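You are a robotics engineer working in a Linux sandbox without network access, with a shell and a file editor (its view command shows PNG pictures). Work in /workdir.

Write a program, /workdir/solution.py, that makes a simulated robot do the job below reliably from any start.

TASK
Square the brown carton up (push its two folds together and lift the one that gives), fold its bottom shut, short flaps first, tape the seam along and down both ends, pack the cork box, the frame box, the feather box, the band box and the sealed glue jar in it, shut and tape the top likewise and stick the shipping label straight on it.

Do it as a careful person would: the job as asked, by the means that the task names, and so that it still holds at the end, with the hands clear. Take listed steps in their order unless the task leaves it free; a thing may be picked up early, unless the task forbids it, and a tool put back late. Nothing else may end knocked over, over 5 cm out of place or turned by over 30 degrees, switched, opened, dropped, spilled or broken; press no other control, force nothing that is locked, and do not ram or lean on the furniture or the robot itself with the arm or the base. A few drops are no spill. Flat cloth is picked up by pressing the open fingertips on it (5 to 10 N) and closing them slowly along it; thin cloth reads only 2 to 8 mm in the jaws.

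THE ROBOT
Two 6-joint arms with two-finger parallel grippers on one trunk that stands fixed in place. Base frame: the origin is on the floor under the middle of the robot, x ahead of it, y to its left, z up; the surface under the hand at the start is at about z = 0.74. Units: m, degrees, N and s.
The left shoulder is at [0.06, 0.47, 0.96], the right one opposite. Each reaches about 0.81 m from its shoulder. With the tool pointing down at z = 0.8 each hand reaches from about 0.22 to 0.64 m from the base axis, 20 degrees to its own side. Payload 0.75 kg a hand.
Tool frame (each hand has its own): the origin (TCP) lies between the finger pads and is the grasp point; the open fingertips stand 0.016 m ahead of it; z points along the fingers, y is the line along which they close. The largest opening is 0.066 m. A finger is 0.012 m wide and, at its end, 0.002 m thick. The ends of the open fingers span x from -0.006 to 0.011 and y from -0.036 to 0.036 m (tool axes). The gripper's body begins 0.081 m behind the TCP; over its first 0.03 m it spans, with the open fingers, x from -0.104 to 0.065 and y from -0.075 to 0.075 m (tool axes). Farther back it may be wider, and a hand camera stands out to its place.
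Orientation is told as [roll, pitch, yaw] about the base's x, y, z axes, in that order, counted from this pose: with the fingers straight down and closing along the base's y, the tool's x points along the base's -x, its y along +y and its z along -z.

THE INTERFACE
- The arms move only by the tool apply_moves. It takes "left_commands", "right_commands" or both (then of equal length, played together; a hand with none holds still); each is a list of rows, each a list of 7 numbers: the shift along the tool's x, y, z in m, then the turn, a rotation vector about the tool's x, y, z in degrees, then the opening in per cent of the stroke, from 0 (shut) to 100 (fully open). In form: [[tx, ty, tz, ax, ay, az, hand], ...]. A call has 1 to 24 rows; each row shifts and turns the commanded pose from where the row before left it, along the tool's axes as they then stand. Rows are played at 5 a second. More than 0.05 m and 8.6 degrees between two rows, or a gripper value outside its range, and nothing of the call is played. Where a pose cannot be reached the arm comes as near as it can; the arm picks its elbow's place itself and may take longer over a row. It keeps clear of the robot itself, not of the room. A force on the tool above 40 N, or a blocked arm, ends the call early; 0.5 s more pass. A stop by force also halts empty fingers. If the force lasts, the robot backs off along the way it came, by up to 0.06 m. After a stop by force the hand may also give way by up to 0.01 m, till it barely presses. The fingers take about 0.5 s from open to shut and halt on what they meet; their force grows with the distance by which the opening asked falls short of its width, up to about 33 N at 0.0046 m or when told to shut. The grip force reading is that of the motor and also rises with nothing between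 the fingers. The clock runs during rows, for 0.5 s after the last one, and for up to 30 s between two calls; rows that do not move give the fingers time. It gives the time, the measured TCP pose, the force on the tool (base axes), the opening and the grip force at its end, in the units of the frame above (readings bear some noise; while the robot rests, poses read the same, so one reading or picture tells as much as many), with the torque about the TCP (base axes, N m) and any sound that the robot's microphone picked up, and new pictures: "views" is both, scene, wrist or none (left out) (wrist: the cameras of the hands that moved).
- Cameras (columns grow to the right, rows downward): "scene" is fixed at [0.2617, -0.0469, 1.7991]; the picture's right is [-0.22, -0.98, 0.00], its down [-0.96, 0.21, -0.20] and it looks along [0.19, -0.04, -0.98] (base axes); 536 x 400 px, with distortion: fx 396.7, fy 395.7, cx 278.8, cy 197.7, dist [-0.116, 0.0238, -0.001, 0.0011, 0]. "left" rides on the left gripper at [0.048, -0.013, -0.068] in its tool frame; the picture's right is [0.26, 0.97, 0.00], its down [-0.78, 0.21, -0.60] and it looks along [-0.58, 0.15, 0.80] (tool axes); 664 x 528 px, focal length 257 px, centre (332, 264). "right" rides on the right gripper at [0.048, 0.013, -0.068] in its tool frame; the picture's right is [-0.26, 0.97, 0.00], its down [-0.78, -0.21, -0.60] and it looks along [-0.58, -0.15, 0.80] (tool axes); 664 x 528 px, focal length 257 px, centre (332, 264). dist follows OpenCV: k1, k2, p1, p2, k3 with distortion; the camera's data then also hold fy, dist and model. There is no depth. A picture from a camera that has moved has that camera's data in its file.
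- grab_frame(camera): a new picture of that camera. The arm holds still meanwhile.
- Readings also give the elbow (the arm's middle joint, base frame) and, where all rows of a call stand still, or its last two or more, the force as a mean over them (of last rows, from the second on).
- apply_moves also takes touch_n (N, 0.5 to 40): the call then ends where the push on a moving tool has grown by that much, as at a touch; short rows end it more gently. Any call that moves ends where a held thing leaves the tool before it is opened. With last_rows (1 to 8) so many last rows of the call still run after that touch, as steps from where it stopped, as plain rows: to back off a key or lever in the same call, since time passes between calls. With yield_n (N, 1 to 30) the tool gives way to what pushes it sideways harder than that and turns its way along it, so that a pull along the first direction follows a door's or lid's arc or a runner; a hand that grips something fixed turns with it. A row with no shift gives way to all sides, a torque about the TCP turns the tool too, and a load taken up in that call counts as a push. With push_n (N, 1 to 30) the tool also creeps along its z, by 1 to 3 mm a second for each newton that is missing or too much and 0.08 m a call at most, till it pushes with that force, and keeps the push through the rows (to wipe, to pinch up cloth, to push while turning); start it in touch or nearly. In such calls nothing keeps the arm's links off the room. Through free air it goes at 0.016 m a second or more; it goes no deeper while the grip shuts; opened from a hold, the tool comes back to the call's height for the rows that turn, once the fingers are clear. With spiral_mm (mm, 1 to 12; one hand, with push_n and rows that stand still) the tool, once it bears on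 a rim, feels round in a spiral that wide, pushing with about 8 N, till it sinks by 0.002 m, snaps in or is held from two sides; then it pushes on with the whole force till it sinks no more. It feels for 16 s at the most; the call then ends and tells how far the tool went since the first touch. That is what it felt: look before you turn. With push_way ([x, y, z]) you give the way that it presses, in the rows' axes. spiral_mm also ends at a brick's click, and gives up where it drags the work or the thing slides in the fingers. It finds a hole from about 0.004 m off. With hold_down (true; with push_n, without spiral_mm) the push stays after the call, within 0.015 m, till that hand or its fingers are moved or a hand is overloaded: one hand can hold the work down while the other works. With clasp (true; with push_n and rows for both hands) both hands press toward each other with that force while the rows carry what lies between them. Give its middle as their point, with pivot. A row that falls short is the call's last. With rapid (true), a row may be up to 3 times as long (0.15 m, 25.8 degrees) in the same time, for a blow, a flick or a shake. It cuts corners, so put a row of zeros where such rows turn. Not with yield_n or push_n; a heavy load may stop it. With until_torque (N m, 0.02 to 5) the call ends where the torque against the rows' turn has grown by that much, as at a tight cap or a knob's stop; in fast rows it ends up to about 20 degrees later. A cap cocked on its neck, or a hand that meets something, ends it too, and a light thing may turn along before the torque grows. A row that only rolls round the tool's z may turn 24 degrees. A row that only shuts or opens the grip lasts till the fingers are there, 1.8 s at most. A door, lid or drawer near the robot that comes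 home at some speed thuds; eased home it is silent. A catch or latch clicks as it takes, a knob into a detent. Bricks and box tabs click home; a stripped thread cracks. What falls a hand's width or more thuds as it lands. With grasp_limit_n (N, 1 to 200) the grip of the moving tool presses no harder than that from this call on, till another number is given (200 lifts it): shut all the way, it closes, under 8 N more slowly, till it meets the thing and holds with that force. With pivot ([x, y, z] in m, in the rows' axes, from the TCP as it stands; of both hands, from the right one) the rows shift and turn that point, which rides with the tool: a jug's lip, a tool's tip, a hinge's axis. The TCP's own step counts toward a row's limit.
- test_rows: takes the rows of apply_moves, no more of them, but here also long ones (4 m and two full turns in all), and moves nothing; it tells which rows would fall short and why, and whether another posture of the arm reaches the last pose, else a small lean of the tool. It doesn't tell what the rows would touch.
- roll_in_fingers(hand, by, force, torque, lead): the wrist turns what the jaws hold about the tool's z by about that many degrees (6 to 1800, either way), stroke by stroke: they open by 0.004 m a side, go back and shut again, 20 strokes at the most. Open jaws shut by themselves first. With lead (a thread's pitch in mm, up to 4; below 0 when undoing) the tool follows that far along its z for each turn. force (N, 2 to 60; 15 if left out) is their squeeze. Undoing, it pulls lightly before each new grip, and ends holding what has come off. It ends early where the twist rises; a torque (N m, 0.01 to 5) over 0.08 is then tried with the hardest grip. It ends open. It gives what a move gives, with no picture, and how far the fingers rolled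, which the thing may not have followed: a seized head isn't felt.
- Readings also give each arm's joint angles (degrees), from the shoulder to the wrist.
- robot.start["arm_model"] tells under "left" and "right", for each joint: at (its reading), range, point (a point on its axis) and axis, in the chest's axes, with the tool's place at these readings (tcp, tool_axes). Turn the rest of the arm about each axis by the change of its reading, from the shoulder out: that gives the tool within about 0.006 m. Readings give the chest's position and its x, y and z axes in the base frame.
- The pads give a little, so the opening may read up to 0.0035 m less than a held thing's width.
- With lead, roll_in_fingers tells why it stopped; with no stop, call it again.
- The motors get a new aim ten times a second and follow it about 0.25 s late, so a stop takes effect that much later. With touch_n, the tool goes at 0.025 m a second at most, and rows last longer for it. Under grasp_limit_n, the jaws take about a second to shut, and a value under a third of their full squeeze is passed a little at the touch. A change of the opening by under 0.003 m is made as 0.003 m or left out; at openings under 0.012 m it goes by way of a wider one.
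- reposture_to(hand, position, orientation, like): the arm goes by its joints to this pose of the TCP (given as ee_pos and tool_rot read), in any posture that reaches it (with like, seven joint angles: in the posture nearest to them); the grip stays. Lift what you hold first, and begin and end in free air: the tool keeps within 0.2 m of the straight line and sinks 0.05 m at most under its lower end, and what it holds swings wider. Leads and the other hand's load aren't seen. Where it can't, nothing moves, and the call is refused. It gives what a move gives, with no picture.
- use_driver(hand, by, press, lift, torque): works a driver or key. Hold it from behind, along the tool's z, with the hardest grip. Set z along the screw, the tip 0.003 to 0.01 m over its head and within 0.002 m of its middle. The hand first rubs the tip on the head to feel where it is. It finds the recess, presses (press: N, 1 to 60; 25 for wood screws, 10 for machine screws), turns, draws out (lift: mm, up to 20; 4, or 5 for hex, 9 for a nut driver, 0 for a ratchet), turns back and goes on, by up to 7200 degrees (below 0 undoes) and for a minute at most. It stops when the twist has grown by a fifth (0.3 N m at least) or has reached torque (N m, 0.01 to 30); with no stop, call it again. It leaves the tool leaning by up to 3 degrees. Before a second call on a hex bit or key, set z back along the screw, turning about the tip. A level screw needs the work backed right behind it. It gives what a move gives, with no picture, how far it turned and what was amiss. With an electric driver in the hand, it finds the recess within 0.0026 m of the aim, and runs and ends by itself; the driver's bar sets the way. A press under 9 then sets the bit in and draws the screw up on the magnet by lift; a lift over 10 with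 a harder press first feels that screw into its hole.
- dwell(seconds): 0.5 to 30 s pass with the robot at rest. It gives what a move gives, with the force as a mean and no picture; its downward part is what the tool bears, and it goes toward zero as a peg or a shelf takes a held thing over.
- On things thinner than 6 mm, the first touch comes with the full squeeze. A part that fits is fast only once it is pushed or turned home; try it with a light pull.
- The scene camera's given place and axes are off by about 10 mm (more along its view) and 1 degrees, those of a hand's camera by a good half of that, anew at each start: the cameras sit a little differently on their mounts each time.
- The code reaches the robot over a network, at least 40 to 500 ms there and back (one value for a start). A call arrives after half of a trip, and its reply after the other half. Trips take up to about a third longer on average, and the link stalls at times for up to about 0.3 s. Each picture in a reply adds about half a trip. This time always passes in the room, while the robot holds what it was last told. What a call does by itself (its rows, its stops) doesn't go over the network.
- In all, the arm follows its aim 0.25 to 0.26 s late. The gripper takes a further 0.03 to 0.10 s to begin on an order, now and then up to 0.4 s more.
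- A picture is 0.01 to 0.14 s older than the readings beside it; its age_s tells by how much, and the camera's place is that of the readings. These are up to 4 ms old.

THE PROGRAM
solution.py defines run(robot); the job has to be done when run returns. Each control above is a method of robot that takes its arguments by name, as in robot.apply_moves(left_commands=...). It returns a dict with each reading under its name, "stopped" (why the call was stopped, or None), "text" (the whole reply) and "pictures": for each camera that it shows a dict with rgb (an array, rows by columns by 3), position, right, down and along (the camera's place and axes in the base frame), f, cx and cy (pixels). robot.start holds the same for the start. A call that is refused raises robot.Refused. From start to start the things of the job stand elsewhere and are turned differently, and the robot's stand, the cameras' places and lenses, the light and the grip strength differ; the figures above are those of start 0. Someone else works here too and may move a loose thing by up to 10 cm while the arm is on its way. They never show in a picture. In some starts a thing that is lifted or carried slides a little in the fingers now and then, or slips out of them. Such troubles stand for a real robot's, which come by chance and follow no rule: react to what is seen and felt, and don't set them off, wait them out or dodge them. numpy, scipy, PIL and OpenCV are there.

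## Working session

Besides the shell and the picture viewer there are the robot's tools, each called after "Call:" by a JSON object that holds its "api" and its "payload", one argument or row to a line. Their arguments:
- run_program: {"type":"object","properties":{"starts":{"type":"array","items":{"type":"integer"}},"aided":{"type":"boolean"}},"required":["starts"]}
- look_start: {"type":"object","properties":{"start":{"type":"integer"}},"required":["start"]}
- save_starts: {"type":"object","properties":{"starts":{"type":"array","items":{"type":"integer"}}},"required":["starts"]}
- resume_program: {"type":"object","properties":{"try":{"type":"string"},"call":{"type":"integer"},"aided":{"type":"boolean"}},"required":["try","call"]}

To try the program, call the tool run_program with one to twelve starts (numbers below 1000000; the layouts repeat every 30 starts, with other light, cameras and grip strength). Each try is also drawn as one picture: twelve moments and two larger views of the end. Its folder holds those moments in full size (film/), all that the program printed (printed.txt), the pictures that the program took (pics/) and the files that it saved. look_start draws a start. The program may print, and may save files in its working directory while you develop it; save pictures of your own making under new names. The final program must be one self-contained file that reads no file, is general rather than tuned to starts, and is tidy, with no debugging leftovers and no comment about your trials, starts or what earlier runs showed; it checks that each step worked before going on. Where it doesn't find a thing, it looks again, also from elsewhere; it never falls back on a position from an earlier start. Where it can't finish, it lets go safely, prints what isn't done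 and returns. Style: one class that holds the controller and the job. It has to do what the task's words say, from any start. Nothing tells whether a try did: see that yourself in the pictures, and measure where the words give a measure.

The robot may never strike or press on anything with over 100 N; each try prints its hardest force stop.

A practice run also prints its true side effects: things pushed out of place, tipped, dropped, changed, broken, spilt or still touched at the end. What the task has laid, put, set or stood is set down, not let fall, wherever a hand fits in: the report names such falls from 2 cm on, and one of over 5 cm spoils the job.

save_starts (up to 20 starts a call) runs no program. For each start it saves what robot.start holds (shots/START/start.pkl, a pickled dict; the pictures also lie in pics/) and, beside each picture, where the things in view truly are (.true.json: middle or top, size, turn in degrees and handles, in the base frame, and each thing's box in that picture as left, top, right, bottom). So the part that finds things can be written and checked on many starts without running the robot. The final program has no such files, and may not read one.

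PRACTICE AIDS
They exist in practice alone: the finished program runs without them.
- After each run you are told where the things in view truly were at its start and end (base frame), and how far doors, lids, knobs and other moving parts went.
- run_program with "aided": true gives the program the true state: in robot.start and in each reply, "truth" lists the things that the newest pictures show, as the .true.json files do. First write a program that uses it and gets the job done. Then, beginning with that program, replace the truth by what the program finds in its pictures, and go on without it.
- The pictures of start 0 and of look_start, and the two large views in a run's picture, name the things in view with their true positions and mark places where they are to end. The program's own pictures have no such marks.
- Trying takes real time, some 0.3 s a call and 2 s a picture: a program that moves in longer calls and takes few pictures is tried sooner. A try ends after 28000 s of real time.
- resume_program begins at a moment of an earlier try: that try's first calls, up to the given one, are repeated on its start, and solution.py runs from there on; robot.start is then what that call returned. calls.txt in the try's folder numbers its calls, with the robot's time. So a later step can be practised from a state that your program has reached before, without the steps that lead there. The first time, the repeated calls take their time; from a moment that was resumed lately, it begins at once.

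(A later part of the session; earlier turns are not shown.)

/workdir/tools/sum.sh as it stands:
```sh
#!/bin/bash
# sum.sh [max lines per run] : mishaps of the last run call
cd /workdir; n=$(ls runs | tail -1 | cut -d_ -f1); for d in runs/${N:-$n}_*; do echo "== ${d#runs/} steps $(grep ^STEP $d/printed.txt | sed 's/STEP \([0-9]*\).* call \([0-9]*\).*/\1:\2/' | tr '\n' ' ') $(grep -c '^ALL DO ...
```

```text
truly, at the end (base frame, m): cork box middle [0.322, 0.22, 0.753], turned 180.0 degrees; brown carton inside top [0.395, -0.148, 0.911], turned 139.0 degrees; frame box middle [0.411, 0.13, 0.76], turned 70.0 degrees; feather box middle [0.309, 0.122, 0.755], turned -169.0 degrees; band box middle [0.617, 0.25, 0.754], turned 72.0 degrees; sealed glue jar middle [0.46, 0.252, 0.759], turned 4.0 degrees; shipping label middle [0.527, 0.105, 0.815], turned -124.0 degrees; glued skirt middle [0.355, -0.758, 0.781], turned 90.0 degrees; glued skirt middle [0.445, -0.758, 0.781], turned 90.0 degrees; red tape gun middle [0.498, -0.585, 0.769], turned 0.0 degrees; glued skirt middle [0.4, -0.842, 0.781], turned 90.0 degrees; glued skirt middle [0.535, -0.758, 0.781], turned 90.0 degrees; brown carton back bottom flap middle [0.337, -0.209, 0.955], turned to -11.1 degrees (shut 90.0, open 0.0); glued skirt middle [0.49, -0.842, 0.781], turned 90.0 degrees; brown carton back wall middle [0.341, -0.203, 0.866], turned to 92.1 degrees (shut 90.0, open 0.0); blank cork middle [0.335, -0.934, 0.757], turned -90.0 degrees
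truly, parts that move: brown carton left bottom flap turns from 90 (shut) to 0 (open) degrees: 0 at the start, -0.1 to 146.1 on the way, 87.9 at the end; brown carton left wall turns from 90 (shut) to 0 (open) degrees: 2 at the start, 2 to 135 on the way, 87.9 at the end; brown carton front bottom flap turns from 90 (shut) to 0 (open) degrees: -0 at the start, -26.7 to 3.7 on the way, -11.9 at the end; brown carton left top flap turns from 90 (shut) to 0 (open) degrees: 0 at the start, 0 to 0 on the way, 0 at the end; brown carton front top flap turns from 90 (shut) to 0 (open) degrees: -0 at the start, -0 to 2.8 on the way, 1.1 at the end; brown carton back bottom flap turns from 90 (shut) to 0 (open) degrees: 0 at the start, -26.7 to 1.1 on the way, -11.1 at the end; brown carton back wall turns from 90 (shut) to 0 (open) degrees: 178 at the start, 45 to 178 on the way, 92.1 at the end; brown carton back top flap turns from 90 (shut) to 0 (open) degrees: 0 at the start, 0 to 1.4 on the way, 1 at the end

start 9: the program ran to its end; ended at 2040 s after 790 calls; force stops 0; side effects: none; picture: runs/097_start9/film.png
truly, at the start (base frame, m): brown carton middle [0.521, -0.144, 0.742], turned -83.0 degrees; cork box middle [0.332, 0.066, 0.753], turned -11.0 degrees; brown carton inside top [0.476, -0.15, 0.818], turned -83.0 degrees; frame box middle [0.541, 0.135, 0.76], turned 88.0 degrees; feather box middle [0.339, 0.176, 0.755], turned -6.0 degrees; band box middle [0.551, 0.235, 0.754], turned 115.0 degrees; sealed glue jar middle [0.428, 0.019, 0.759], turned 1.0 degrees; shipping label middle [0.63, 0.068, 0.815], turned -98.0 degrees; brown carton left bottom flap middle [0.433, -0.125, 0.748], turned to 0.0 degrees (shut 90.0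, open 0.0); brown carton front bottom flap middle [0.432, -0.155, 0.742], turned to 0.0 degrees (shut 90.0, open 0.0); brown carton left wall middle [0.517, -0.114, 0.748], turned to 2.0 degrees (shut 90.0, open 0.0); brown carton back bottom flap middle [0.45, -0.304, 0.751], turned to 0.0 degrees (shut 90.0, open 0.0); label feeder middle [0.656, 0.064, 0.777], turned -98.0 degrees; brown carton back wall middle [0.539, -0.293, 0.751], turned to 178.0 degrees (shut 90.0, open 0.0); brown carton left top flap middle [0.601, -0.104, 0.748], turned to 0.0 degrees (shut 90.0, open 0.0); brown carton front top flap middle [0.609, -0.134, 0.742], turned to 0.0 degrees (shut 90.0, open 0.0)
truly, at the end (base frame, m): brown carton middle [0.446, -0.072, 0.792], turned -43.0 degrees; shipping label middle [0.416, -0.109, 0.845], turned -134.0 degrees; glued skirt middle [0.355, -0.758, 0.781], turned 90.0 degrees; glued skirt middle [0.445, -0.758, 0.781], turned 90.0 degrees; red tape gun middle [0.465, -0.485, 0.769], turned 11.0 degrees; glued skirt middle [0.4, -0.842, 0.781], turned 90.0 degrees; glued skirt middle [0.535, -0.758, 0.781], turned 90.0 degrees; glued skirt middle [0.49, -0.842, 0.781], turned 90.0 degrees; blank cork middle [0.335, -0.934, 0.757], turned -90.0 degrees
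truly, parts that move: brown carton left bottom flap turns from 90 (shut) to 0 (open) degrees: 0 at the start, -0.2 to 149.8 on the way, 89.7 at the end; brown carton front bottom flap turns from 90 (shut) to 0 (open) degrees: 0 at the start, -25.9 to 90.4 on the way, 89.9 at the end; brown carton left wall turns from 90 (shut) to 0 (open) degrees: 2 at the start, 2 to 135 on the way, 87.6 at the end; brown carton back bottom flap turns from 90 (shut) to 0 (open) degrees: 0 at the start, -22.4 to 90.3 on the way, 90 at the end; brown carton back wall turns from 90 (shut) to 0 (open) degrees: 178 at the start, 45 to 178 on the way, 92.4 at the end; brown carton left top flap turns from 90 (shut) to 0 (open) degrees: 0 at the start, 0 to 134.4 on the way, 90 at the end; brown carton front top flap turns from 90 (shut) to 0 (open) degrees: 0 at the start, -47.8 to 90.4 on the way, 90.3 at the end; brown carton back top flap turns from 90 (shut) to 0 (open) degrees: 0 at the start, -56.2 to 90.3 on the way, 90.1 at the end

start 10: the program ran to its end; ended at 1987 s after 812 calls; force stops 0; side effects: none; picture: runs/097_start10/film.png
truly, at the start (base frame, m): brown carton middle [0.416, -0.167, 0.742], turned -86.0 degrees; cork box middle [0.355, 0.126, 0.753], turned -147.0 degrees; brown carton inside top [0.372, -0.171, 0.819], turned -86.0 degrees; frame box middle [0.477, 0.074, 0.76], turned -26.0 degrees; feather box middle [0.342, 0.014, 0.755], turned -4.0 degrees; band box middle [0.461, 0.192, 0.754], turned 15.0 degrees; sealed glue jar middle [0.641, 0.237, 0.759], turned 19.0 degrees; shipping label middle [0.581, 0.022, 0.815], turned -89.0 degrees; brown carton left bottom flap middle [0.329, -0.144, 0.748], turned to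 0.0 degrees (shut 90.0, open 0.0); brown carton left wall middle [0.414, -0.137, 0.748], turned to 2.0 degrees (shut 90.0, open 0.0); brown carton front bottom flap middle [0.328, -0.174, 0.742], turned to -0.0 degrees (shut 90.0, open 0.0); brown carton back bottom flap middle [0.339, -0.324, 0.751], turned to 0.0 degrees (shut 90.0, open 0.0); brown carton back wall middle [0.428, -0.317, 0.751], turned to 178.0 degrees (shut 90.0, open 0.0); brown carton left top flap middle [0.499, -0.131, 0.748], turned to 0.0 degrees (shut 90.0, open 0.0); brown carton front top flap middle [0.505, -0.16, 0.742], turned to -0.0 degrees (shut 90.0, open 0.0); brown carton back top flap middle [0.516, -0.31, 0.751], turned to 0.0 degrees (shut 90.0, open 0.0)
truly, at the end (base frame, m): brown carton middle [0.44, -0.067, 0.792], turned -40.0 degrees; shipping label middle [0.409, -0.103, 0.845], turned -130.0 degrees; glued skirt middle [0.355, -0.758, 0.781], turned 90.0 degrees; glued skirt middle [0.445, -0.758, 0.781], turned 90.0 degrees; glued skirt middle [0.4, -0.842, 0.781], turned 90.0 degrees; glued skirt middle [0.535, -0.758, 0.781], turned 90.0 degrees; red tape gun middle [0.564, -0.605, 0.769], turned 15.0 degrees; glued skirt middle [0.49, -0.842, 0.781], turned 90.0 degrees; blank cork middle [0.335, -0.934, 0.757], turned -90.0 degrees
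truly, parts that move: brown carton left bottom flap turns from 90 (shut) to 0 (open) degrees: 0 at the start, -0.6 to 150.2 on the way, 89.7 at the end; brown carton left wall turns from 90 (shut) to 0 (open) degrees: 2 at the start, 2 to 135 on the way, 89.9 at the end; brown carton front bottom flap turns from 90 (shut) to 0 (open) degrees: -0 at the start, -28.6 to 90.6 on the way, 90 at the end; brown carton back bottom flap turns from 90 (shut) to 0 (open) degrees: 0 at the start, -25.5 to 90.5 on the way, 90 at the end; brown carton back wall turns from 90 (shut) to 0 (open) degrees: 178 at the start, 45 to 178 on the way, 90.1 at the end; brown carton left top flap turns from 90 (shut) to 0 (open) degrees: 0 at the start, 0 to 142.4 on the way, 90.1 at the end; brown carton front top flap turns from 90 (shut) to 0 (open) degrees: -0 at the start, -53.9 to 90.4 on the way, 90.3 at the end; brown carton back top flap turns from 90 (shut) to 0 (open) degrees: 0 at the start, -56.3 to 90.4 on the way, 90.2 at the end

start 11: the program ran to its end; ended at 2489 s after 978 calls; force stops 0; side effects: none; picture: runs/097_start11/film.png
truly, at the start (base frame, m): cork box middle [0.434, 0.119, 0.753], turned -174.0 degrees; brown carton inside top [0.373, -0.068, 0.818], turned -90.0 degrees; frame box middle [0.458, 0.207, 0.76], turned 165.0 degrees; feather box middle [0.346, 0.287, 0.755], turned -107.0 degrees; band box middle [0.479, 0.324, 0.754], turned -73.0 degrees; sealed glue jar middle [0.613, 0.325, 0.759], turned 22.0 degrees; shipping label middle [0.621, 0.2, 0.815], turned -74.0 degrees; label feeder middle [0.646, 0.207, 0.777], turned -74.0 degrees; brown carton left bottom flap middle [0.333, -0.038, 0.748], turned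 to 0.0 degrees (shut 90.0, open 0.0); brown carton front bottom flap middle [0.329, -0.068, 0.742], turned to 0.0 degrees (shut 90.0, open 0.0); brown carton left wall middle [0.418, -0.038, 0.748], turned to 2.0 degrees (shut 90.0, open 0.0); brown carton back bottom flap middle [0.329, -0.218, 0.751], turned to 0.0 degrees (shut 90.0, open 0.0); brown carton back wall middle [0.418, -0.218, 0.751], turned to 178.0 degrees (shut 90.0, open 0.0); brown carton left top flap middle [0.503, -0.038, 0.748], turned to 0.0 degrees (shut 90.0, open 0.0); brown carton front top flap middle [0.507, -0.068, 0.742], turned to 0.0 degrees (shut 90.0, open 0.0); brown carton back top flap middle [0.507, -0.218, 0.751], turned to 0.0 degrees (shut 90.0, open 0.0)
truly, at the end (base frame, m): brown carton middle [0.424, 0.011, 0.792], turned -72.0 degrees; feather box middle [0.362, 0.012, 0.761], turned -160.0 degrees; shipping label middle [0.621, 0.2, 0.815], turned -74.0 degrees; glued skirt middle [0.355, -0.658, 0.781], turned 90.0 degrees; glued skirt middle [0.445, -0.658, 0.781], turned 90.0 degrees; glued skirt middle [0.4, -0.742, 0.781], turned 90.0 degrees; glued skirt middle [0.49, -0.742, 0.781], turned 90.0 degrees; glued skirt middle [0.535, -0.658, 0.781], turned 90.0 degrees; blank cork middle [0.335, -0.834, 0.757], turned -90.0 degrees; blank cork middle [0.335, -0.882, 0.757], turned -90.0 degrees
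truly, parts that move: brown carton left bottom flap turns from 90 (shut) to 0 (open) degrees: 0 at the start, 0 to 145.9 on the way, 89.7 at the end; brown carton front bottom flap turns from 90 (shut) to 0 (open) degrees: 0 at the start, -24.2 to 90.6 on the way, 90 at the end; brown carton left wall turns from 90 (shut) to 0 (open) degrees: 2 at the start, 2 to 135 on the way, 88.5 at the end; brown carton back bottom flap turns from 90 (shut) to 0 (open) degrees: 0 at the start, -22.3 to 90.4 on the way, 90 at the end; brown carton back wall turns from 90 (shut) to 0 (open) degrees: 178 at the start, 45 to 178 on the way, 91.5 at the end; brown carton left top flap turns from 90 (shut) to 0 (open) degrees: 0 at the start, 0 to 137.4 on the way, 83.5 at the end; brown carton front top flap turns from 90 (shut) to 0 (open) degrees: 0 at the start, -52.7 to 17 on the way, 8.3 at the end; brown carton back top flap turns from 90 (shut) to 0 (open) degrees: 0 at the start, -50.8 to 84 on the way, 35.7 at the end

start 12: the program did not end by itself; ended at 160 s after 64 calls; force stops 0; side effects: none; picture: runs/097_start12/film.png
truly, at the start (base frame, m): brown carton middle [0.517, -0.237, 0.742], turned -96.0 degrees; cork box middle [0.331, -0.028, 0.753], turned -124.0 degrees; brown carton inside top [0.472, -0.233, 0.819], turned -96.0 degrees; frame box middle [0.476, -0.012, 0.76], turned -116.0 degrees; feather box middle [0.335, 0.118, 0.755], turned -107.0 degrees; band box middle [0.479, 0.093, 0.754], turned 0.0 degrees; sealed glue jar middle [0.417, 0.189, 0.759], turned 98.0 degrees; shipping label middle [0.593, 0.008, 0.815], turned -96.0 degrees; brown carton back bottom flap middle [0.413, -0.377, 0.751], turned to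 0.0 degrees (shut 90.0, open 0.0); brown carton back wall middle [0.502, -0.386, 0.751], turned to 178.0 degrees (shut 90.0, open 0.0); brown carton front bottom flap middle [0.428, -0.228, 0.742], turned to -0.0 degrees (shut 90.0, open 0.0); brown carton left bottom flap middle [0.435, -0.199, 0.748], turned to 0.0 degrees (shut 90.0, open 0.0); brown carton back top flap middle [0.59, -0.395, 0.751], turned to 0.0 degrees (shut 90.0, open 0.0); brown carton left wall middle [0.52, -0.207, 0.748], turned to 2.0 degrees (shut 90.0, open 0.0); brown carton front top flap middle [0.605, -0.246, 0.742], turned to -0.0 degrees (shut 90.0, open 0.0); brown carton left top flap middle [0.604, -0.216, 0.748], turned to 0.0 degrees (shut 90.0, open 0.0)
truly, at the end (base frame, m): cork box middle [0.331, -0.028, 0.753], turned -124.0 degrees; brown carton inside top [0.472, -0.233, 0.819], turned -96.0 degrees; frame box middle [0.476, -0.012, 0.76], turned -116.0 degrees; feather box middle [0.335, 0.118, 0.755], turned -107.0 degrees; band box middle [0.479, 0.093, 0.754], turned 0.0 degrees; sealed glue jar middle [0.417, 0.189, 0.759], turned 98.0 degrees; shipping label middle [0.593, 0.008, 0.815], turned -96.0 degrees; glued skirt middle [0.355, -0.808, 0.781], turned 90.0 degrees; glued skirt middle [0.445, -0.808, 0.781], turned 90.0 degrees; red tape gun middle [0.519, -0.632, 0.769], turned 15.0 degrees; brown carton right bottom flap middle [0.414, -0.408, 0.744], turned to -0.0 degrees (shut 90.0, open 0.0); brown carton back bottom flap middle [0.413, -0.377, 0.751], turned to 0.0 degrees (shut 90.0, open 0.0); glued skirt middle [0.4, -0.892, 0.781], turned 90.0 degrees; glued skirt middle [0.535, -0.808, 0.781], turned 90.0 degrees; brown carton right wall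 middle [0.499, -0.417, 0.744], turned to 2.0 degrees (shut 90.0, open 0.0); brown carton back wall middle [0.502, -0.386, 0.751], turned to 178.0 degrees (shut 90.0, open 0.0)
truly, parts that move: brown carton back bottom flap turns from 90 (shut) to 0 (open) degrees: 0 at the start, 0 to 0 on the way, 0 at the end; brown carton back wall turns from 90 (shut) to 0 (open) degrees: 178 at the start, 178 to 178 on the way, 178 at the end; brown carton front bottom flap turns from 90 (shut) to 0 (open) degrees: -0 at the start, -0 to -0 on the way, -0 at the end; brown carton left bottom flap turns from 90 (shut) to 0 (open) degrees: 0 at the start, 0 to 0 on the way, 0 at the end; brown carton back top flap turns from 90 (shut) to 0 (open) degrees: 0 at the start, 0 to 0 on the way, 0 at the end; brown carton left wall turns from 90 (shut) to 0 (open) degrees: 2 at the start, 2 to 2 on the way, 2 at the end; brown carton front top flap turns from 90 (shut) to 0 (open) degrees: -0 at the start, -0 to -0 on the way, -0 at the end; brown carton left top flap turns from 90 (shut) to 0 (open) degrees: 0 at the start, 0 to 0 on the way, 0 at the end
STEP 0 find the things call 0 16:29:42 cpu 0 pics 0
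  sh 0,2,0 edges [0.255 0.26 ] car at 510,-310,747/-96 nz0 err 0,-1,-1/0.1 sq 2(2)  shi yaw -6(-6.2) off 0,0,0 tilt0 [0.814, 0.816] tap err 4,0,-0/-1 cor err -0,-1,0/1 fra err 0,0,-0/0 fea err 0,-0,-0/0 ban err -0,0,0/-0 glu err 0,1,-0/-0
STEP 1 open the carton call 60 16:32:50 cpu 30 pics 27
  61 see carto sh0.91 x1 d1 ?

start 13: the program ran to its end; ended at 613 s after 248 calls; force stops 0; side effects: none; picture: runs/097_start13/film.png
truly, at the start (base frame, m): brown carton middle [0.389, -0.169, 0.742], turned -68.0 degrees; cork box middle [0.409, 0.05, 0.753], turned 140.0 degrees; brown carton inside top [0.348, -0.185, 0.818], turned -68.0 degrees; frame box middle [0.42, 0.166, 0.76], turned 126.0 degrees; feather box middle [0.315, 0.196, 0.755], turned -92.0 degrees; band box middle [0.515, 0.183, 0.754], turned 170.0 degrees; sealed glue jar middle [0.661, 0.188, 0.759], turned -61.0 degrees; shipping label middle [0.584, 0.059, 0.815], turned -101.0 degrees; brown carton left bottom flap middle [0.299, -0.173, 0.748], turned to 0.0 degrees (shut 90.0, open 0.0); brown carton left wall middle [0.378, -0.141, 0.748], turned to 2.0 degrees (shut 90.0, open 0.0); brown carton front bottom flap middle [0.307, -0.202, 0.742], turned to 0.0 degrees (shut 90.0, open 0.0); brown carton left top flap middle [0.457, -0.109, 0.748], turned to 0.0 degrees (shut 90.0, open 0.0); brown carton front top flap middle [0.472, -0.135, 0.742], turned to 0.0 degrees (shut 90.0, open 0.0); brown carton back bottom flap middle [0.363, -0.341, 0.751], turned to 0.0 degrees (shut 90.0, open 0.0); brown carton back wall middle [0.446, -0.308, 0.751], turned to 178.0 degrees (shut 90.0, open 0.0); label feeder middle [0.609, 0.055, 0.777], turned -101.0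 degrees
truly, at the end (base frame, m): brown carton middle [0.456, -0.081, 0.866], turned 142.0 degrees; cork box middle [0.409, 0.05, 0.753], turned 140.0 degrees; brown carton inside top [0.41, -0.141, 0.911], turned 142.0 degrees; frame box middle [0.42, 0.166, 0.76], turned 126.0 degrees; feather box middle [0.315, 0.196, 0.755], turned -92.0 degrees; band box middle [0.515, 0.183, 0.754], turned 170.0 degrees; sealed glue jar middle [0.661, 0.188, 0.759], turned -61.0 degrees; shipping label middle [0.584, 0.059, 0.815], turned -101.0 degrees; glued skirt middle [0.355, -0.758, 0.781], turned 90.0 degrees; glued skirt middle [0.445, -0.758, 0.781], turned 90.0 degrees; glued skirt middle [0.4, -0.842, 0.781], turned 90.0 degrees; red tape gun middle [0.524, -0.499, 0.769], turned 21.0 degrees; glued skirt middle [0.535, -0.758, 0.781], turned 90.0 degrees; glued skirt middle [0.49, -0.842, 0.781], turned 90.0 degrees; brown carton back bottom flap middle [0.354, -0.203, 0.955], turned to -8.5 degrees (shut 90.0, open 0.0); brown carton back wall middle [0.357, -0.198, 0.866], turned to 92.6 degrees (shut 90.0, open 0.0)
truly, parts that move: brown carton left bottom flap turns from 90 (shut) to 0 (open) degrees: 0 at the start, 0 to 149.1 on the way, 88.4 at the end; brown carton left wall turns from 90 (shut) to 0 (open) degrees: 2 at the start, 2 to 135 on the way, 87.4 at the end; brown carton front bottom flap turns from 90 (shut) to 0 (open) degrees: 0 at the start, -27.1 to 0.4 on the way, -11.9 at the end; brown carton left top flap turns from 90 (shut) to 0 (open) degrees: 0 at the start, -0.3 to 0 on the way, -0.3 at the end; brown carton front top flap turns from 90 (shut) to 0 (open) degrees: 0 at the start, 0 to 4.5 on the way, 1.3 at the end; brown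 carton back bottom flap turns from 90 (shut) to 0 (open) degrees: 0 at the start, -23.2 to 1.7 on the way, -8.5 at the end; brown carton back wall turns from 90 (shut) to 0 (open) degrees: 178 at the start, 45 to 178 on the way, 92.6 at the end; brown carton back top flap turns from 90 (shut) to 0 (open) degrees: 0 at the start, 0 to 0.7 on the way, 0.4 at the end

start 14: the program ran to its end; ended at 619 s after 237 calls; force stops 0; side effects: none; picture: runs/097_start14/film.png
truly, at the start (base frame, m): brown carton middle [0.399, -0.072, 0.742], turned -61.0 degrees; cork box middle [0.319, 0.207, 0.753], turned -61.0 degrees; brown carton inside top [0.36, -0.093, 0.819], turned -61.0 degrees; frame box middle [0.48, 0.174, 0.76], turned 112.0 degrees; feather box middle [0.338, 0.339, 0.755], turned -30.0 degrees; band box middle [0.533, 0.287, 0.754], turned 102.0 degrees; sealed glue jar middle [0.63, 0.299, 0.759], turned 28.0 degrees; shipping label middle [0.601, 0.145, 0.815], turned -87.0 degrees; brown carton left bottom flap middle [0.31, -0.087, 0.748], turned to 0.0 degrees (shut 90.0, open 0.0); brown carton left wall middle [0.385, -0.045, 0.748], turned to 2.0 degrees (shut 90.0, open 0.0); brown carton front bottom flap middle [0.321, -0.115, 0.742], turned to -0.0 degrees (shut 90.0, open 0.0); brown carton left top flap middle [0.459, -0.004, 0.748], turned to 0.0 degrees (shut 90.0, open 0.0); brown carton front top flap middle [0.477, -0.029, 0.742], turned to -0.0 degrees (shut 90.0, open 0.0); brown carton back bottom flap middle [0.394, -0.246, 0.751], turned to 0.0 degrees (shut 90.0, open 0.0); brown carton back wall middle [0.472, -0.203, 0.751], turned to 178.0 degrees (shut 90.0, open 0.0); brown carton back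 top flap middle [0.549, -0.16, 0.751], turned to 0.0 degrees (shut 90.0, open 0.0)
truly, at the end (base frame, m): brown carton middle [0.45, -0.086, 0.866], turned 142.0 degrees; cork box middle [0.319, 0.207, 0.753], turned -61.0 degrees; brown carton inside top [0.403, -0.147, 0.911], turned 142.0 degrees; frame box middle [0.48, 0.174, 0.76], turned 112.0 degrees; feather box middle [0.338, 0.339, 0.755], turned -30.0 degrees; band box middle [0.533, 0.287, 0.754], turned 102.0 degrees; sealed glue jar middle [0.63, 0.299, 0.759], turned 28.0 degrees; shipping label middle [0.601, 0.145, 0.815], turned -87.0 degrees; glued skirt middle [0.355, -0.658, 0.781], turned 90.0 degrees; glued skirt middle [0.445, -0.658, 0.781], turned 90.0 degrees; glued skirt middle [0.4, -0.742, 0.781], turned 90.0 degrees; glued skirt middle [0.49, -0.742, 0.781], turned 90.0 degrees; glued skirt middle [0.535, -0.658, 0.781], turned 90.0 degrees; blank cork middle [0.335, -0.834, 0.757], turned -90.0 degrees; red tape gun middle [0.509, -0.438, 0.769], turned -1.0 degrees; brown carton back bottom flap middle [0.346, -0.209, 0.955], turned to -10.5 degrees (shut 90.0, open 0.0)
truly, parts that move: brown carton left bottom flap turns from 90 (shut) to 0 (open) degrees: 0 at the start, 0 to 144.2 on the way, 83.3 at the end; brown carton left wall turns from 90 (shut) to 0 (open) degrees: 2 at the start, 2 to 135 on the way, 87.4 at the end; brown carton front bottom flap turns from 90 (shut) to 0 (open) degrees: -0 at the start, -27.1 to 1.4 on the way, -12.8 at the end; brown carton left top flap turns from 90 (shut) to 0 (open) degrees: 0 at the start, 0 to 0 on the way, 0 at the end; brown carton front top flap turns from 90 (shut) to 0 (open) degrees: -0 at the start, -0 to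 5 on the way, 1.6 at the end; brown carton back bottom flap turns from 90 (shut) to 0 (open) degrees: 0 at the start, -25.1 to 0.9 on the way, -10.5 at the end; brown carton back wall turns from 90 (shut) to 0 (open) degrees: 178 at the start, 45 to 178 on the way, 92.6 at the end; brown carton back top flap turns from 90 (shut) to 0 (open) degrees: 0 at the start, 0 to 1.2 on the way, 0.6 at the end

start 15: the program did not end by itself; ended at 119 s after 60 calls; force stops 0; side effects: none; picture: runs/097_start15/film.png
truly, at the start (base frame, m): cork box middle [0.399, 0.009, 0.753], turned 63.0 degrees; brown carton inside top [0.458, -0.225, 0.818], turned -78.0 degrees; frame box middle [0.516, 0.007, 0.76], turned -82.0 degrees; feather box middle [0.366, 0.134, 0.755], turned -48.0 degrees; band box middle [0.465, 0.191, 0.754], turned 111.0 degrees; sealed glue jar middle [0.578, 0.212, 0.759], turned -71.0 degrees; shipping label middle [0.603, 0.091, 0.815], turned -94.0 degrees; brown carton left bottom flap middle [0.412, -0.203, 0.748], turned to 0.0 degrees (shut 90.0, open 0.0); brown carton front bottom flap middle [0.415, -0.234, 0.742], turned to 0.0 degrees (shut 90.0, open 0.0); brown carton left wall middle [0.495, -0.186, 0.748], turned to 2.0 degrees (shut 90.0, open 0.0); brown carton back bottom flap middle [0.445, -0.38, 0.751], turned to 0.0 degrees (shut 90.0, open 0.0); brown carton back wall middle [0.532, -0.362, 0.751], turned to 178.0 degrees (shut 90.0, open 0.0); brown carton left top flap middle [0.579, -0.169, 0.748], turned to 0.0 degrees (shut 90.0, open 0.0); brown carton front top flap middle [0.589, -0.197, 0.742], turned to 0.0 degrees (shut 90.0, open 0.0); brown carton back top flap middle [0.619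, -0.344, 0.751], turned to 0.0 degrees (shut 90.0, open 0.0)
truly, at the end (base frame, m): cork box middle [0.399, 0.009, 0.753], turned 63.0 degrees; brown carton inside top [0.458, -0.225, 0.818], turned -78.0 degrees; frame box middle [0.516, 0.007, 0.76], turned -82.0 degrees; feather box middle [0.366, 0.134, 0.755], turned -48.0 degrees; band box middle [0.465, 0.191, 0.754], turned 111.0 degrees; sealed glue jar middle [0.578, 0.212, 0.759], turned -71.0 degrees; shipping label middle [0.603, 0.091, 0.815], turned -94.0 degrees; glued skirt middle [0.405, -0.808, 0.781], turned 90.0 degrees; glued skirt middle [0.495, -0.808, 0.781], turned 90.0 degrees; brown carton right bottom flap middle [0.455, -0.409, 0.744], turned to -0.0 degrees (shut 90.0, open 0.0); red tape gun middle [0.548, -0.64, 0.769], turned 8.0 degrees; brown carton back bottom flap middle [0.445, -0.38, 0.751], turned to 0.0 degrees (shut 90.0, open 0.0); glued skirt middle [0.45, -0.892, 0.781], turned 90.0 degrees; glued skirt middle [0.585, -0.808, 0.781], turned 90.0 degrees; brown carton back wall middle [0.532, -0.362, 0.751], turned to 178.0 degrees (shut 90.0, open 0.0)
truly, parts that move: brown carton left bottom flap turns from 90 (shut) to 0 (open) degrees: 0 at the start, 0 to 0 on the way, 0 at the end; brown carton front bottom flap turns from 90 (shut) to 0 (open) degrees: 0 at the start, 0 to 0 on the way, 0 at the end; brown carton left wall turns from 90 (shut) to 0 (open) degrees: 2 at the start, 2 to 2 on the way, 2 at the end; brown carton back bottom flap turns from 90 (shut) to 0 (open) degrees: 0 at the start, 0 to 0 on the way, 0 at the end; brown carton back wall turns from 90 (shut) to 0 (open) degrees: 178 at the start, 178 to 178 on the way, 178 at the end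; brown carton left top flap turns from 90 (shut) to 0 (open) degrees: 0 at the start, 0 to 0 on the way, 0 at the end; brown carton front top flap turns from 90 (shut) to 0 (open) degrees: 0 at the start, 0 to 0 on the way, 0 at the end; brown carton back top flap turns from 90 (shut) to 0 (open) degrees: 0 at the start, 0 to 0 on the way, 0 at the end
STEP 0 find the things call 0 16:30:05 cpu 0 pics 0

start 16: the program ran to its end; ended at 1948 s after 797 calls; force stops 0; side effects: none; picture: runs/097_start16/film.png
truly, at the start (base frame, m): brown carton middle [0.398, -0.148, 0.742], turned -65.0 degrees; cork box middle [0.343, 0.097, 0.753], turned 100.0 degrees; brown carton inside top [0.358, -0.167, 0.819], turned -65.0 degrees; frame box middle [0.472, 0.141, 0.76], turned 45.0 degrees; feather box middle [0.322, 0.312, 0.755], turned 36.0 degrees; band box middle [0.371, 0.203, 0.754], turned 107.0 degrees; sealed glue jar middle [0.576, 0.349, 0.759], turned 58.0 degrees; shipping label middle [0.59, 0.176, 0.815], turned -97.0 degrees; brown carton left bottom flap middle [0.309, -0.157, 0.748], turned to 0.0 degrees (shut 90.0, open 0.0); label feeder middle [0.616, 0.173, 0.777], turned -97.0 degrees; brown carton left wall middle [0.385, -0.121, 0.748], turned to 2.0 degrees (shut 90.0, open 0.0); brown carton front bottom flap middle [0.318, -0.186, 0.742], turned to -0.0 degrees (shut 90.0, open 0.0); brown carton left top flap middle [0.462, -0.085, 0.748], turned to 0.0 degrees (shut 90.0, open 0.0); brown carton front top flap middle [0.479, -0.111, 0.742], turned to -0.0 degrees (shut 90.0, open 0.0); brown carton back bottom flap middle [0.381, -0.322, 0.751], turned to 0.0 degrees (shut 90.0, open 0.0); brown carton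 back wall middle [0.462, -0.284, 0.751], turned to 178.0 degrees (shut 90.0, open 0.0)
truly, at the end (base frame, m): brown carton middle [0.438, -0.058, 0.792], turned -37.0 degrees; shipping label middle [0.409, -0.096, 0.845], turned -128.0 degrees; glued skirt middle [0.355, -0.658, 0.781], turned 90.0 degrees; glued skirt middle [0.445, -0.658, 0.781], turned 90.0 degrees; glued skirt middle [0.4, -0.742, 0.781], turned 90.0 degrees; glued skirt middle [0.49, -0.742, 0.781], turned 90.0 degrees; red tape gun middle [0.481, -0.506, 0.769], turned -13.0 degrees; glued skirt middle [0.535, -0.658, 0.781], turned 90.0 degrees; blank cork middle [0.335, -0.834, 0.757], turned -90.0 degrees; blank cork middle [0.335, -0.882, 0.757], turned -90.0 degrees
truly, parts that move: brown carton left bottom flap turns from 90 (shut) to 0 (open) degrees: 0 at the start, 0 to 143 on the way, 89.7 at the end; brown carton left wall turns from 90 (shut) to 0 (open) degrees: 2 at the start, 2 to 135 on the way, 89.1 at the end; brown carton front bottom flap turns from 90 (shut) to 0 (open) degrees: -0 at the start, -27.5 to 90.4 on the way, 89.9 at the end; brown carton left top flap turns from 90 (shut) to 0 (open) degrees: 0 at the start, 0 to 137 on the way, 90 at the end; brown carton front top flap turns from 90 (shut) to 0 (open) degrees: -0 at the start, -54.3 to 90.4 on the way, 90.3 at the end; brown carton back bottom flap turns from 90 (shut) to 0 (open) degrees: 0 at the start, -26.1 to 90.4 on the way, 90 at the end; brown carton back wall turns from 90 (shut) to 0 (open) degrees: 178 at the start, 45 to 178 on the way, 90.9 at the end; brown carton back top flap turns from 90 (shut) to 0 (open) degrees: 0 at the start, -55.7 to 90.4 on the way, 90.2 at the end
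```

```bash
cd /workdir; tools/sum.sh 6 200
```

```text
== 097_start10 steps 0:0 1:60 2:126 3:158 4:224 5:307 6:373 7:417 8:480 9:526 10:573 11:617 12:666 13:747 14:783  DONE
== 097_start11 steps 0:0 1:61 2:106 3:140 4:234 5:333 6:412 7:457 8:500 9:546 10:593 11:637 12:714  FAILED
Mishap: a pose is out of reach.
  375 MISHAP turn_over:1914 stand_up:1487 take_flap:1452 go:661 at 400,-71,823/108 nz0 err -1,-1,-2/0.8 sq 89(91) bb90 r e0,0,0 F-1,-5,4
Mishap: the carton is not to be seen.
  760 MISHAP seal:1834 lay_tape:1758 see:2219 see:1070 at 422,-92,798/-28 nz89 err 2,-10,-3/-4.9 sq 88(92) lt92 bt27 ft6 rt88 l e-1,-0,-2 F0,-2,22 r e-1,-1,-1 F11,4,-2
Mishap: the tape does not run all the way.
  872 MISHAP seal:1837 inspect_tape:1824 at 374,-40,797/-65 nz90 err 1,-0,-1/0.4 sq 88(91) fb90 lt82 bt32 ft8 rt88 l e-1,-1,-1 F1,-1,3 r e-1,1,1 F-10,-1,-2
== 097_start12 steps 0:0 1:60  FAILED
== 097_start13 steps 0:0 1:60 2:131 3:163 4:231  FAILED
Mishap: the left hand has no room to work.
  231 MISHAP seal:1829 fold_long_flaps:1663 best:769 at 401,-145,867/142 nz-90 err -2,1,-0/0.0 sq 87(88) bb-8 rb93 lb88 fb-12 l e1,1,18 F-6,12,-3 r e-1,0,7 F-0,0,-3
Mishap: the left hand has no room to work.
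  238 MISHAP seal:1829 fold_long_flaps:1663 best:769 at 401,-145,867/142 nz-90 err -0,0,-0/0.0 sq 87(87) bb-8
Mishap: the left hand has no room to work.
  242 MISHAP seal:1829 fold_long_flaps:1663 best:769 at 401,-145,867/142 nz-90 err -0,0,-1/-0.0 sq 87(87) bb-8
== 097_start14 steps 0:0 1:60 2:120 3:153 4:217  FAILED
Mishap: the left hand has no room to work.
  217 MISHAP seal:1829 fold_long_flaps:1663 best:769 at 398,-144,864/142 nz-90 err 2,0,-1/-0.1 sq 87(88) bb-10 rb96 lb83 fb-13 l e2,-0,16 F-5,11,-4 r e-0,-0,8 F2,0,-4
Mishap: the left hand has no room to work.
  225 MISHAP seal:1829 fold_long_flaps:1663 best:769 ?
Mishap: the left hand has no room to work.
  230 MISHAP seal:1829 fold_long_flaps:1663 best:769 ?
== 097_start15 steps 0:0  FAILED
== 097_start16 steps 0:0 1:60 2:151 3:184 4:225 5:310 6:375 7:421 8:465 9:511 10:558 11:602 12:655 13:737 14:771  DONE
== 097_start31 steps 0:0 1:60 2:188 3:221 4:288  FAILED
Mishap: the left hand has no room to work.
  288 MISHAP seal:1829 fold_long_flaps:1663 best:769 at 397,-145,870/141 nz-90 err -1,2,-0/-0.6 sq 87(88) bb-12 rb83 lb86 fb-11 l e-0,0,16 F-7,14,-4 r e-1,-1,6 F0,0,-5
Mishap: the left hand has no room to work.
  295 MISHAP seal:1829 fold_long_flaps:1663 best:769 at 397,-146,870/141 nz-90 err -0,2,-0/-0.2 sq 87(87) bb-12
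Mishap: the left hand has no room to work.
  299 MISHAP seal:1829 fold_long_flaps:1663 best:769 at 397,-146,870/141 nz-90 err -0,2,-1/-0.2 sq 87(87) bb-12
== 097_start36 steps 0:0 1:61 2:207 3:240 4:306 5:386 6:453 7:477 8:522 9:565 10:611 11:634 12:687 13:765 14:802  DONE
== 097_start37 steps 0:0 1:60 2:105 3:152 4:195 5:280 6:345 7:389 8:432 9:476 10:535 11:579 12:631  FAILED
Mishap: the right arm cannot reach.
  506 MISHAP pack:1971 pick:1126 go:661 at 379,-187,797/-80 nz90 err 2,1,-2/0.1 sq 88(92) lb90 fb90 bb90 rb90 ft-28 bt-29 r e1,-1,-0 F0,2,2
Mishap: a move ended early (stopped in row 23 (right hand): the force on the tool passed its limit at 40 N (the readings are from after the stop)).
  641 MISHAP seal:1829 fold_long_flaps:1674 at 424,-116,797/-38 nz90 err -33,-23,-2/-1.6 sq 89(92) bb90 lb90 ft2 bt30 lt83 rt86 l e0,0,0 F7,-5,2 r e0,0,0 F2,2,-2
Mishap: the right hand does not get hold of the flap.
  677 MISHAP seal:1829 fold_long_flaps:1661 shift_carton:1571 take_flap:1458 at 449,-79,797/-33 nz90 err -4,-8,-2/-1.0 sq 89(91) rb90 bt11 rt84 lt81 ft-8 r e-1,1,-2 F-1,1,-4
== 097_start38 steps 0:0 1:60 2:139 3:173 4:242  FAILED
Mishap: the left hand has no room to work.
  242 MISHAP seal:1829 fold_long_flaps:1663 best:769 at 400,-147,868/139 nz-90 err -1,0,0/-0.0 sq 88(90) bb-11 rb80 lb88 fb-12 l e-0,1,16 F-8,14,-5 r e-1,-0,7 F-0,-0,-4
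Mishap: the left hand has no room to work.
  249 MISHAP seal:1829 fold_long_flaps:1663 best:769 at 399,-147,868/139 nz-90 err 0,1,0/0.1 sq 88(89) bb-11
Mishap: the left hand has no room to work.
  253 MISHAP seal:1829 fold_long_flaps:1663 best:769 at 399,-147,868/139 nz-90 err 1,1,-0/0.1 sq 88(89) bb-11
== 097_start9 steps 0:0 1:60 2:144 3:178 4:221 5:304 6:369 7:414 8:458 9:504 10:550 11:595 12:647 13:730 14:764  DONE
```

```bash
cd /workdir; dmesg 2>/dev/null | tail -3; sed -n '/^STEP 11/,$p' runs/097_start11/printed.txt | cut -c1-175 | head -32; echo; sed -n '/^STEP 11/,$p' runs/097_start37/printed.txt | cut -c1-175 | grep -v "^Mis" | head -30
```

```text
STEP 11 fold the short top flaps call 637 17:11:21 cpu 80 pics 220
  638 see carto sh0.81 x1 d3 at 381,-190,797/-81 nz90 err 1,0,-1/0.3 sq 89(92) fb90 rb90 lb90 ft-29 bt-28
  640 see carto sh0.83 x1 d2 at 381,-189,797/-81 nz90 err 2,1,-2/0.6 sq 89(91) bb90 rb90 lb90 bt-28 ft-29
  648 see carto sh0.78 x1 d6 at 389,-136,797/-38 nz90 err 1,1,-2/0.3 sq 89(92) bb90 rb90 bt-27 ft-29
  651 see carto sh0.70 x1 d0 at 389,-136,797/-38 nz90 err 1,0,-2/0.3 sq 89(92) bb90 rb90 bt-27 ft-29
  657 see carto sh0.71 x1 d2 at 389,-136,797/-38 nz90 err 1,-1,-2/0.1 sq 89(91) bb90 rb90 bt-26 ft-29
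  658 short at 390,-137,797/-38 nz90 err -0,0,-2/-0.0 sq 89(91) lb90 bb90 bt-26 lt29 l e-7,1,-0 F-8,12,0 r e1,-2,-1 F-2,-4,1
  NOTE 661 stopped in row 3 (left hand): the held thing left the tool; the commanded pose is now the measured one
  NOTE 663 stopped in row 3 (left hand): the held thing left the tool; the commanded pose is now the measured one
  665 pinch at 395,-137,797/-41 nz90 err -5,-0,-2/2.2 sq 89(91) lb90 bb90 fb90 lt123 bt-26 l e0,-5,20 F-1,0,1 r e1,-1,-0 F-0,-1,0
  669 fold 76 at 395,-137,797/-40 nz90 err 1,-0,-1/0.4 sq 89(92) lb90 bb90 bt-26 lt75 ft-29 l e1,0,20 F-1,2,-4 r e4,-0,8 F-1,1,-5
  674 see carto sh0.80 x1 d1 at 395,-137,797/-41 nz90 err 1,-1,-1/0.2 sq 89(92) fb90 lb90 ft-29 lt75 bt-26
  679 see carto sh0.79 x1 d1 at 395,-138,797/-40 nz90 err 1,-0,-1/-0.0 sq 89(92) lb90 bb90 rb90 ft-28 lt75 bt-26
  680 short at 390,-138,797/-42 nz90 err 6,0,-1/1.4 sq 89(92) rb90 lb90 bb90 ft-29 rt21 lt75 bt-26 l e-2,-1,-1 F-2,2,3 r e7,-8,6 F14,2,1
  NOTE 683 stopped in row 3 (right hand): the held thing left the tool; the commanded pose is now the measured one
  NOTE 685 stopped in row 3 (right hand): the held thing left the tool; the commanded pose is now the measured one
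  687 pinch at 387,-139,797/-42 nz90 err 9,1,-2/1.9 sq 89(92) rb90 bb90 lb90 rt145 ft-30 lt75 bt-26 l e-3,-2,-2 F-1,-0,1 r e-2,6,8 F-8,-1,-1
  691 fold 89 at 387,-139,797/-42 nz90 err 0,-0,-1/0.3 sq 89(92) rb90 fb90 ft-29 rt88 bt-26 lt75 l e1,-1,16 F-2,-0,-4 r e0,1,12 F-1,0,-5
  696 see carto sh0.76 x1 d1 at 387,-138,797/-42 nz90 err 1,-0,-2/0.1 sq 89(92) bb90 rb90 bt-26 rt88 lt75 ft-29
  702 see carto sh0.86 x1 d2 at 387,-139,797/-42 nz90 err 0,-1,-2/-0.2 sq 89(92) bb90 rb90 bt-25 rt88 lt75 ft-29
  703 short at 387,-139,797/-42 nz90 err 0,-1,-2/-0.1 sq 89(92) lb90 bb90 rb90 bt-25 lt75 rt88 l e-0,1,-1 F-6,13,-2 r e-1,0,-1 F-2,1,2
  NOTE 706 stopped in row 3 (left hand): the held thing left the tool; the commanded pose is now the measured one
  NOTE 708 stopped in row 3 (left hand): the held thing left the tool; the commanded pose is now the measured one
  710 pinch at 390,-142,797/-42 nz90 err -3,3,-2/0.2 sq 89(92) lb90 bb90 lt132 bt-26 rt88 ft-29 l e3,-4,17 F6,-9,-2 r e1,-3,-1 F-2,-1,-0
  714 fold 80 at 390,-142,797/-42 nz90 err 1,0,-1/0.1 sq 89(92) lb90 bb90 bt-26 lt78 rt88 ft-29 l e1,-0,17 F-1,1,-4 r e1,0,6 F1,1,-4
STEP 12 shut and tape the top call 714 17:16:31 cpu 84 pics 247
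  721 see carto sh0.86 x1 d1 at 391,-142,797/-42 nz90 err 1,0,-1/0.2 sq 89(91) bb90 rb90 lb90 bt-26 ft-29 rt88 lt78
  727 near at 426,-118,797/-42 nz90 err -35,-24,-1/-0.0 sq 88(91) bb90 lb90 rb90 ft3 bt38 lt82 rt88 l e32,21,2 F6,11,7 r e7,6,25 F-8,-6,26
  735 see carto sh0.17 x7 d61 at 424,-102,797/-33 nz90 err -0,0,-1/0.3 sq 88(92) lt91 bt28 ft12 rt88
  737 see tape  sh0.63 x1 d0 err 5,0,-0/-0
  740 see tape  sh0.74 x1 d0 err 5,0,-0/-0
  748 grip 0.70 [  4.  -0. -31.   0.   9.   0.] err 0,1,-5/-3 tilt99 l e-2,-1,-2 F0,-4,21 r e-0,-1,-4 F2,1,-0

STEP 11 fold the short top flaps call 579 17:07:54 cpu 81 pics 205
  580 see carto sh0.75 x1 d1 at 379,-187,797/-80 nz90 err 2,-0,-3/0.3 sq 88(92) fb90 lb90 rb90 ft-28 bt-29
  582 see carto sh0.82 x1 d1 at 379,-187,797/-80 nz90 err 1,0,-2/0.2 sq 88(92) bb90 rb90 bt-29 ft-28
  590 see carto sh0.71 x1 d4 at 390,-133,797/-38 nz90 err -0,-0,-1/-0.2 sq 88(92) bb90 rb90 bt-29 ft-28
  593 see carto sh0.76 x1 d1 at 390,-133,797/-38 nz90 err 0,-0,-1/-0.1 sq 88(92) bb90 rb90 bt-29 ft-28
  599 see carto sh0.81 x1 d1 at 391,-133,797/-38 nz90 err -0,-1,-2/-0.4 sq 88(93) bb90 rb90 bt-28
  600 short at 392,-135,797/-38 nz90 err -2,1,-2/0.1 sq 88(93) lb90 bb90 bt-28 lt26 l e-7,-1,3 F-10,16,0 r e3,-2,-1 F-1,-3,1
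  NOTE 604 stopped in row 3 (left hand): the held thing left the tool; the commanded pose is now the measured one
  606 pinch at 396,-136,797/-39 nz90 err -6,2,-1/1.5 sq 88(93) lb90 bb90 lt126 bt-28 l e3,-6,18 F7,-12,-0 r e4,-3,-1 F-0,-2,-0
  610 fold 82 at 396,-136,797/-39 nz90 err 1,0,-1/0.2 sq 88(92) lb90 bt-28 lt81 ft-28 l e1,-0,18 F-1,2,-5 r e3,-4,3 F2,2,-3
  615 see carto sh0.83 x1 d1 at 396,-136,797/-39 nz90 err 0,-0,-1/-0.0 sq 88(92) lb90 ft-28 lt81 bt-28
  620 see carto sh0.79 x1 d2 at 396,-136,797/-39 nz90 err 2,1,-1/-0.4 sq 88(93) lb90 bb90 ft-28 lt81 bt-28
  621 short at 392,-137,797/-40 nz90 err 6,2,-1/0.5 sq 88(93) rb90 lb90 ft-28 rt22 lt81 bt-28 l e-2,-2,-1 F-1,1,4 r e7,-7,4 F14,4,1
  NOTE 624 stopped in row 3 (right hand): the held thing left the tool; the commanded pose is now the measured one
  627 pinch at 390,-138,797/-40 nz90 err 7,3,-1/0.4 sq 88(93) rb90 bb90 rt141 ft-28 lt81 bt-28 l e-4,-3,-1 F-2,1,0 r e-0,6,9 F-7,-2,-0
  631 fold 86 at 391,-138,797/-40 nz90 err 0,0,-1/-0.0 sq 88(93) rb90 bb90 ft-28 rt84 bt-28 lt81 l e0,-1,16 F-1,1,-5 r e1,1,13 F-1,-0,-4
STEP 12 shut and tape the top call 631 17:11:12 cpu 83 pics 225
  637 see carto sh0.85 x1 d1 at 391,-138,797/-40 nz90 err -0,-0,-2/-0.0 sq 88(92) bb90 rb90 bt-28 ft-28 rt84 lt81
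  NOTE 641 stopped in row 23 (right hand): the force on the tool passed its limit at 40 N (the readings are from after the stop); the commanded pose is now the measured on
  641 MISHAP seal:1829 fold_long_flaps:1674 play:615 send:634 at 424,-116,797/-38 nz90 err -33,-23,-2/-1.6 sq 89(92) bb90 lb90 ft2 bt30 lt83 rt86 l e0,0,0 F7,-5,2 r e0,0,0 F2,
  652 see carto sh0.08 x7 d27 ?
  656 see carto sh0.23 x7 d28 at 430,-108,797/-38 nz90 err 0,-0,-1/0.3 sq 89(91) rb90 bt11 rt84 lt81 ft-8
  658 see carto sh0.21 x7 d1 at 430,-108,797/-38 nz90 err 1,-0,-1/0.1 sq 89(91) rb90 bt11 rt84 lt81 ft-8
  665 see carto sh0.74 x1 d16 at 438,-97,797/-36 nz90 err 1,0,-2/0.2 sq 89(91) rb90 bt11 rt84 lt81 ft-8
  672 see carto sh0.74 x1 d14 at 444,-86,797/-34 nz90 err 0,-0,-2/-0.0 sq 89(91) rb90 bt11 rt84 lt81 ft-8
  677 MISHAP seal:1829 fold_long_flaps:1661 shift_carton:1571 take_flap:1458 at 449,-79,797/-33 nz90 err -4,-8,-2/-1.0 sq 89(91) rb90 bt11 rt84 lt81 ft-8 r e-1,1,-2 F-1,1,-4
  680 see carto sh0.73 x1 d10 ?
  684 see carto sh0.70 x1 d1 at 449,-79,797/-33 nz90 err 0,-0,-2/0.3 sq 89(91) rb90 bt11 rt84 lt81 ft-8
  691 see carto sh0.73 x1 d8 at 453,-73,797/-31 nz90 err 0,-0,-2/0.2 sq 89(91) rb90 bt11 rt84 lt81 ft-8
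  698 see carto sh0.75 x1 d10 at 456,-65,797/-30 nz90 err 1,-1,-2/0.2 sq 89(91) rb90 bt11 rt84 lt80 ft-8
```

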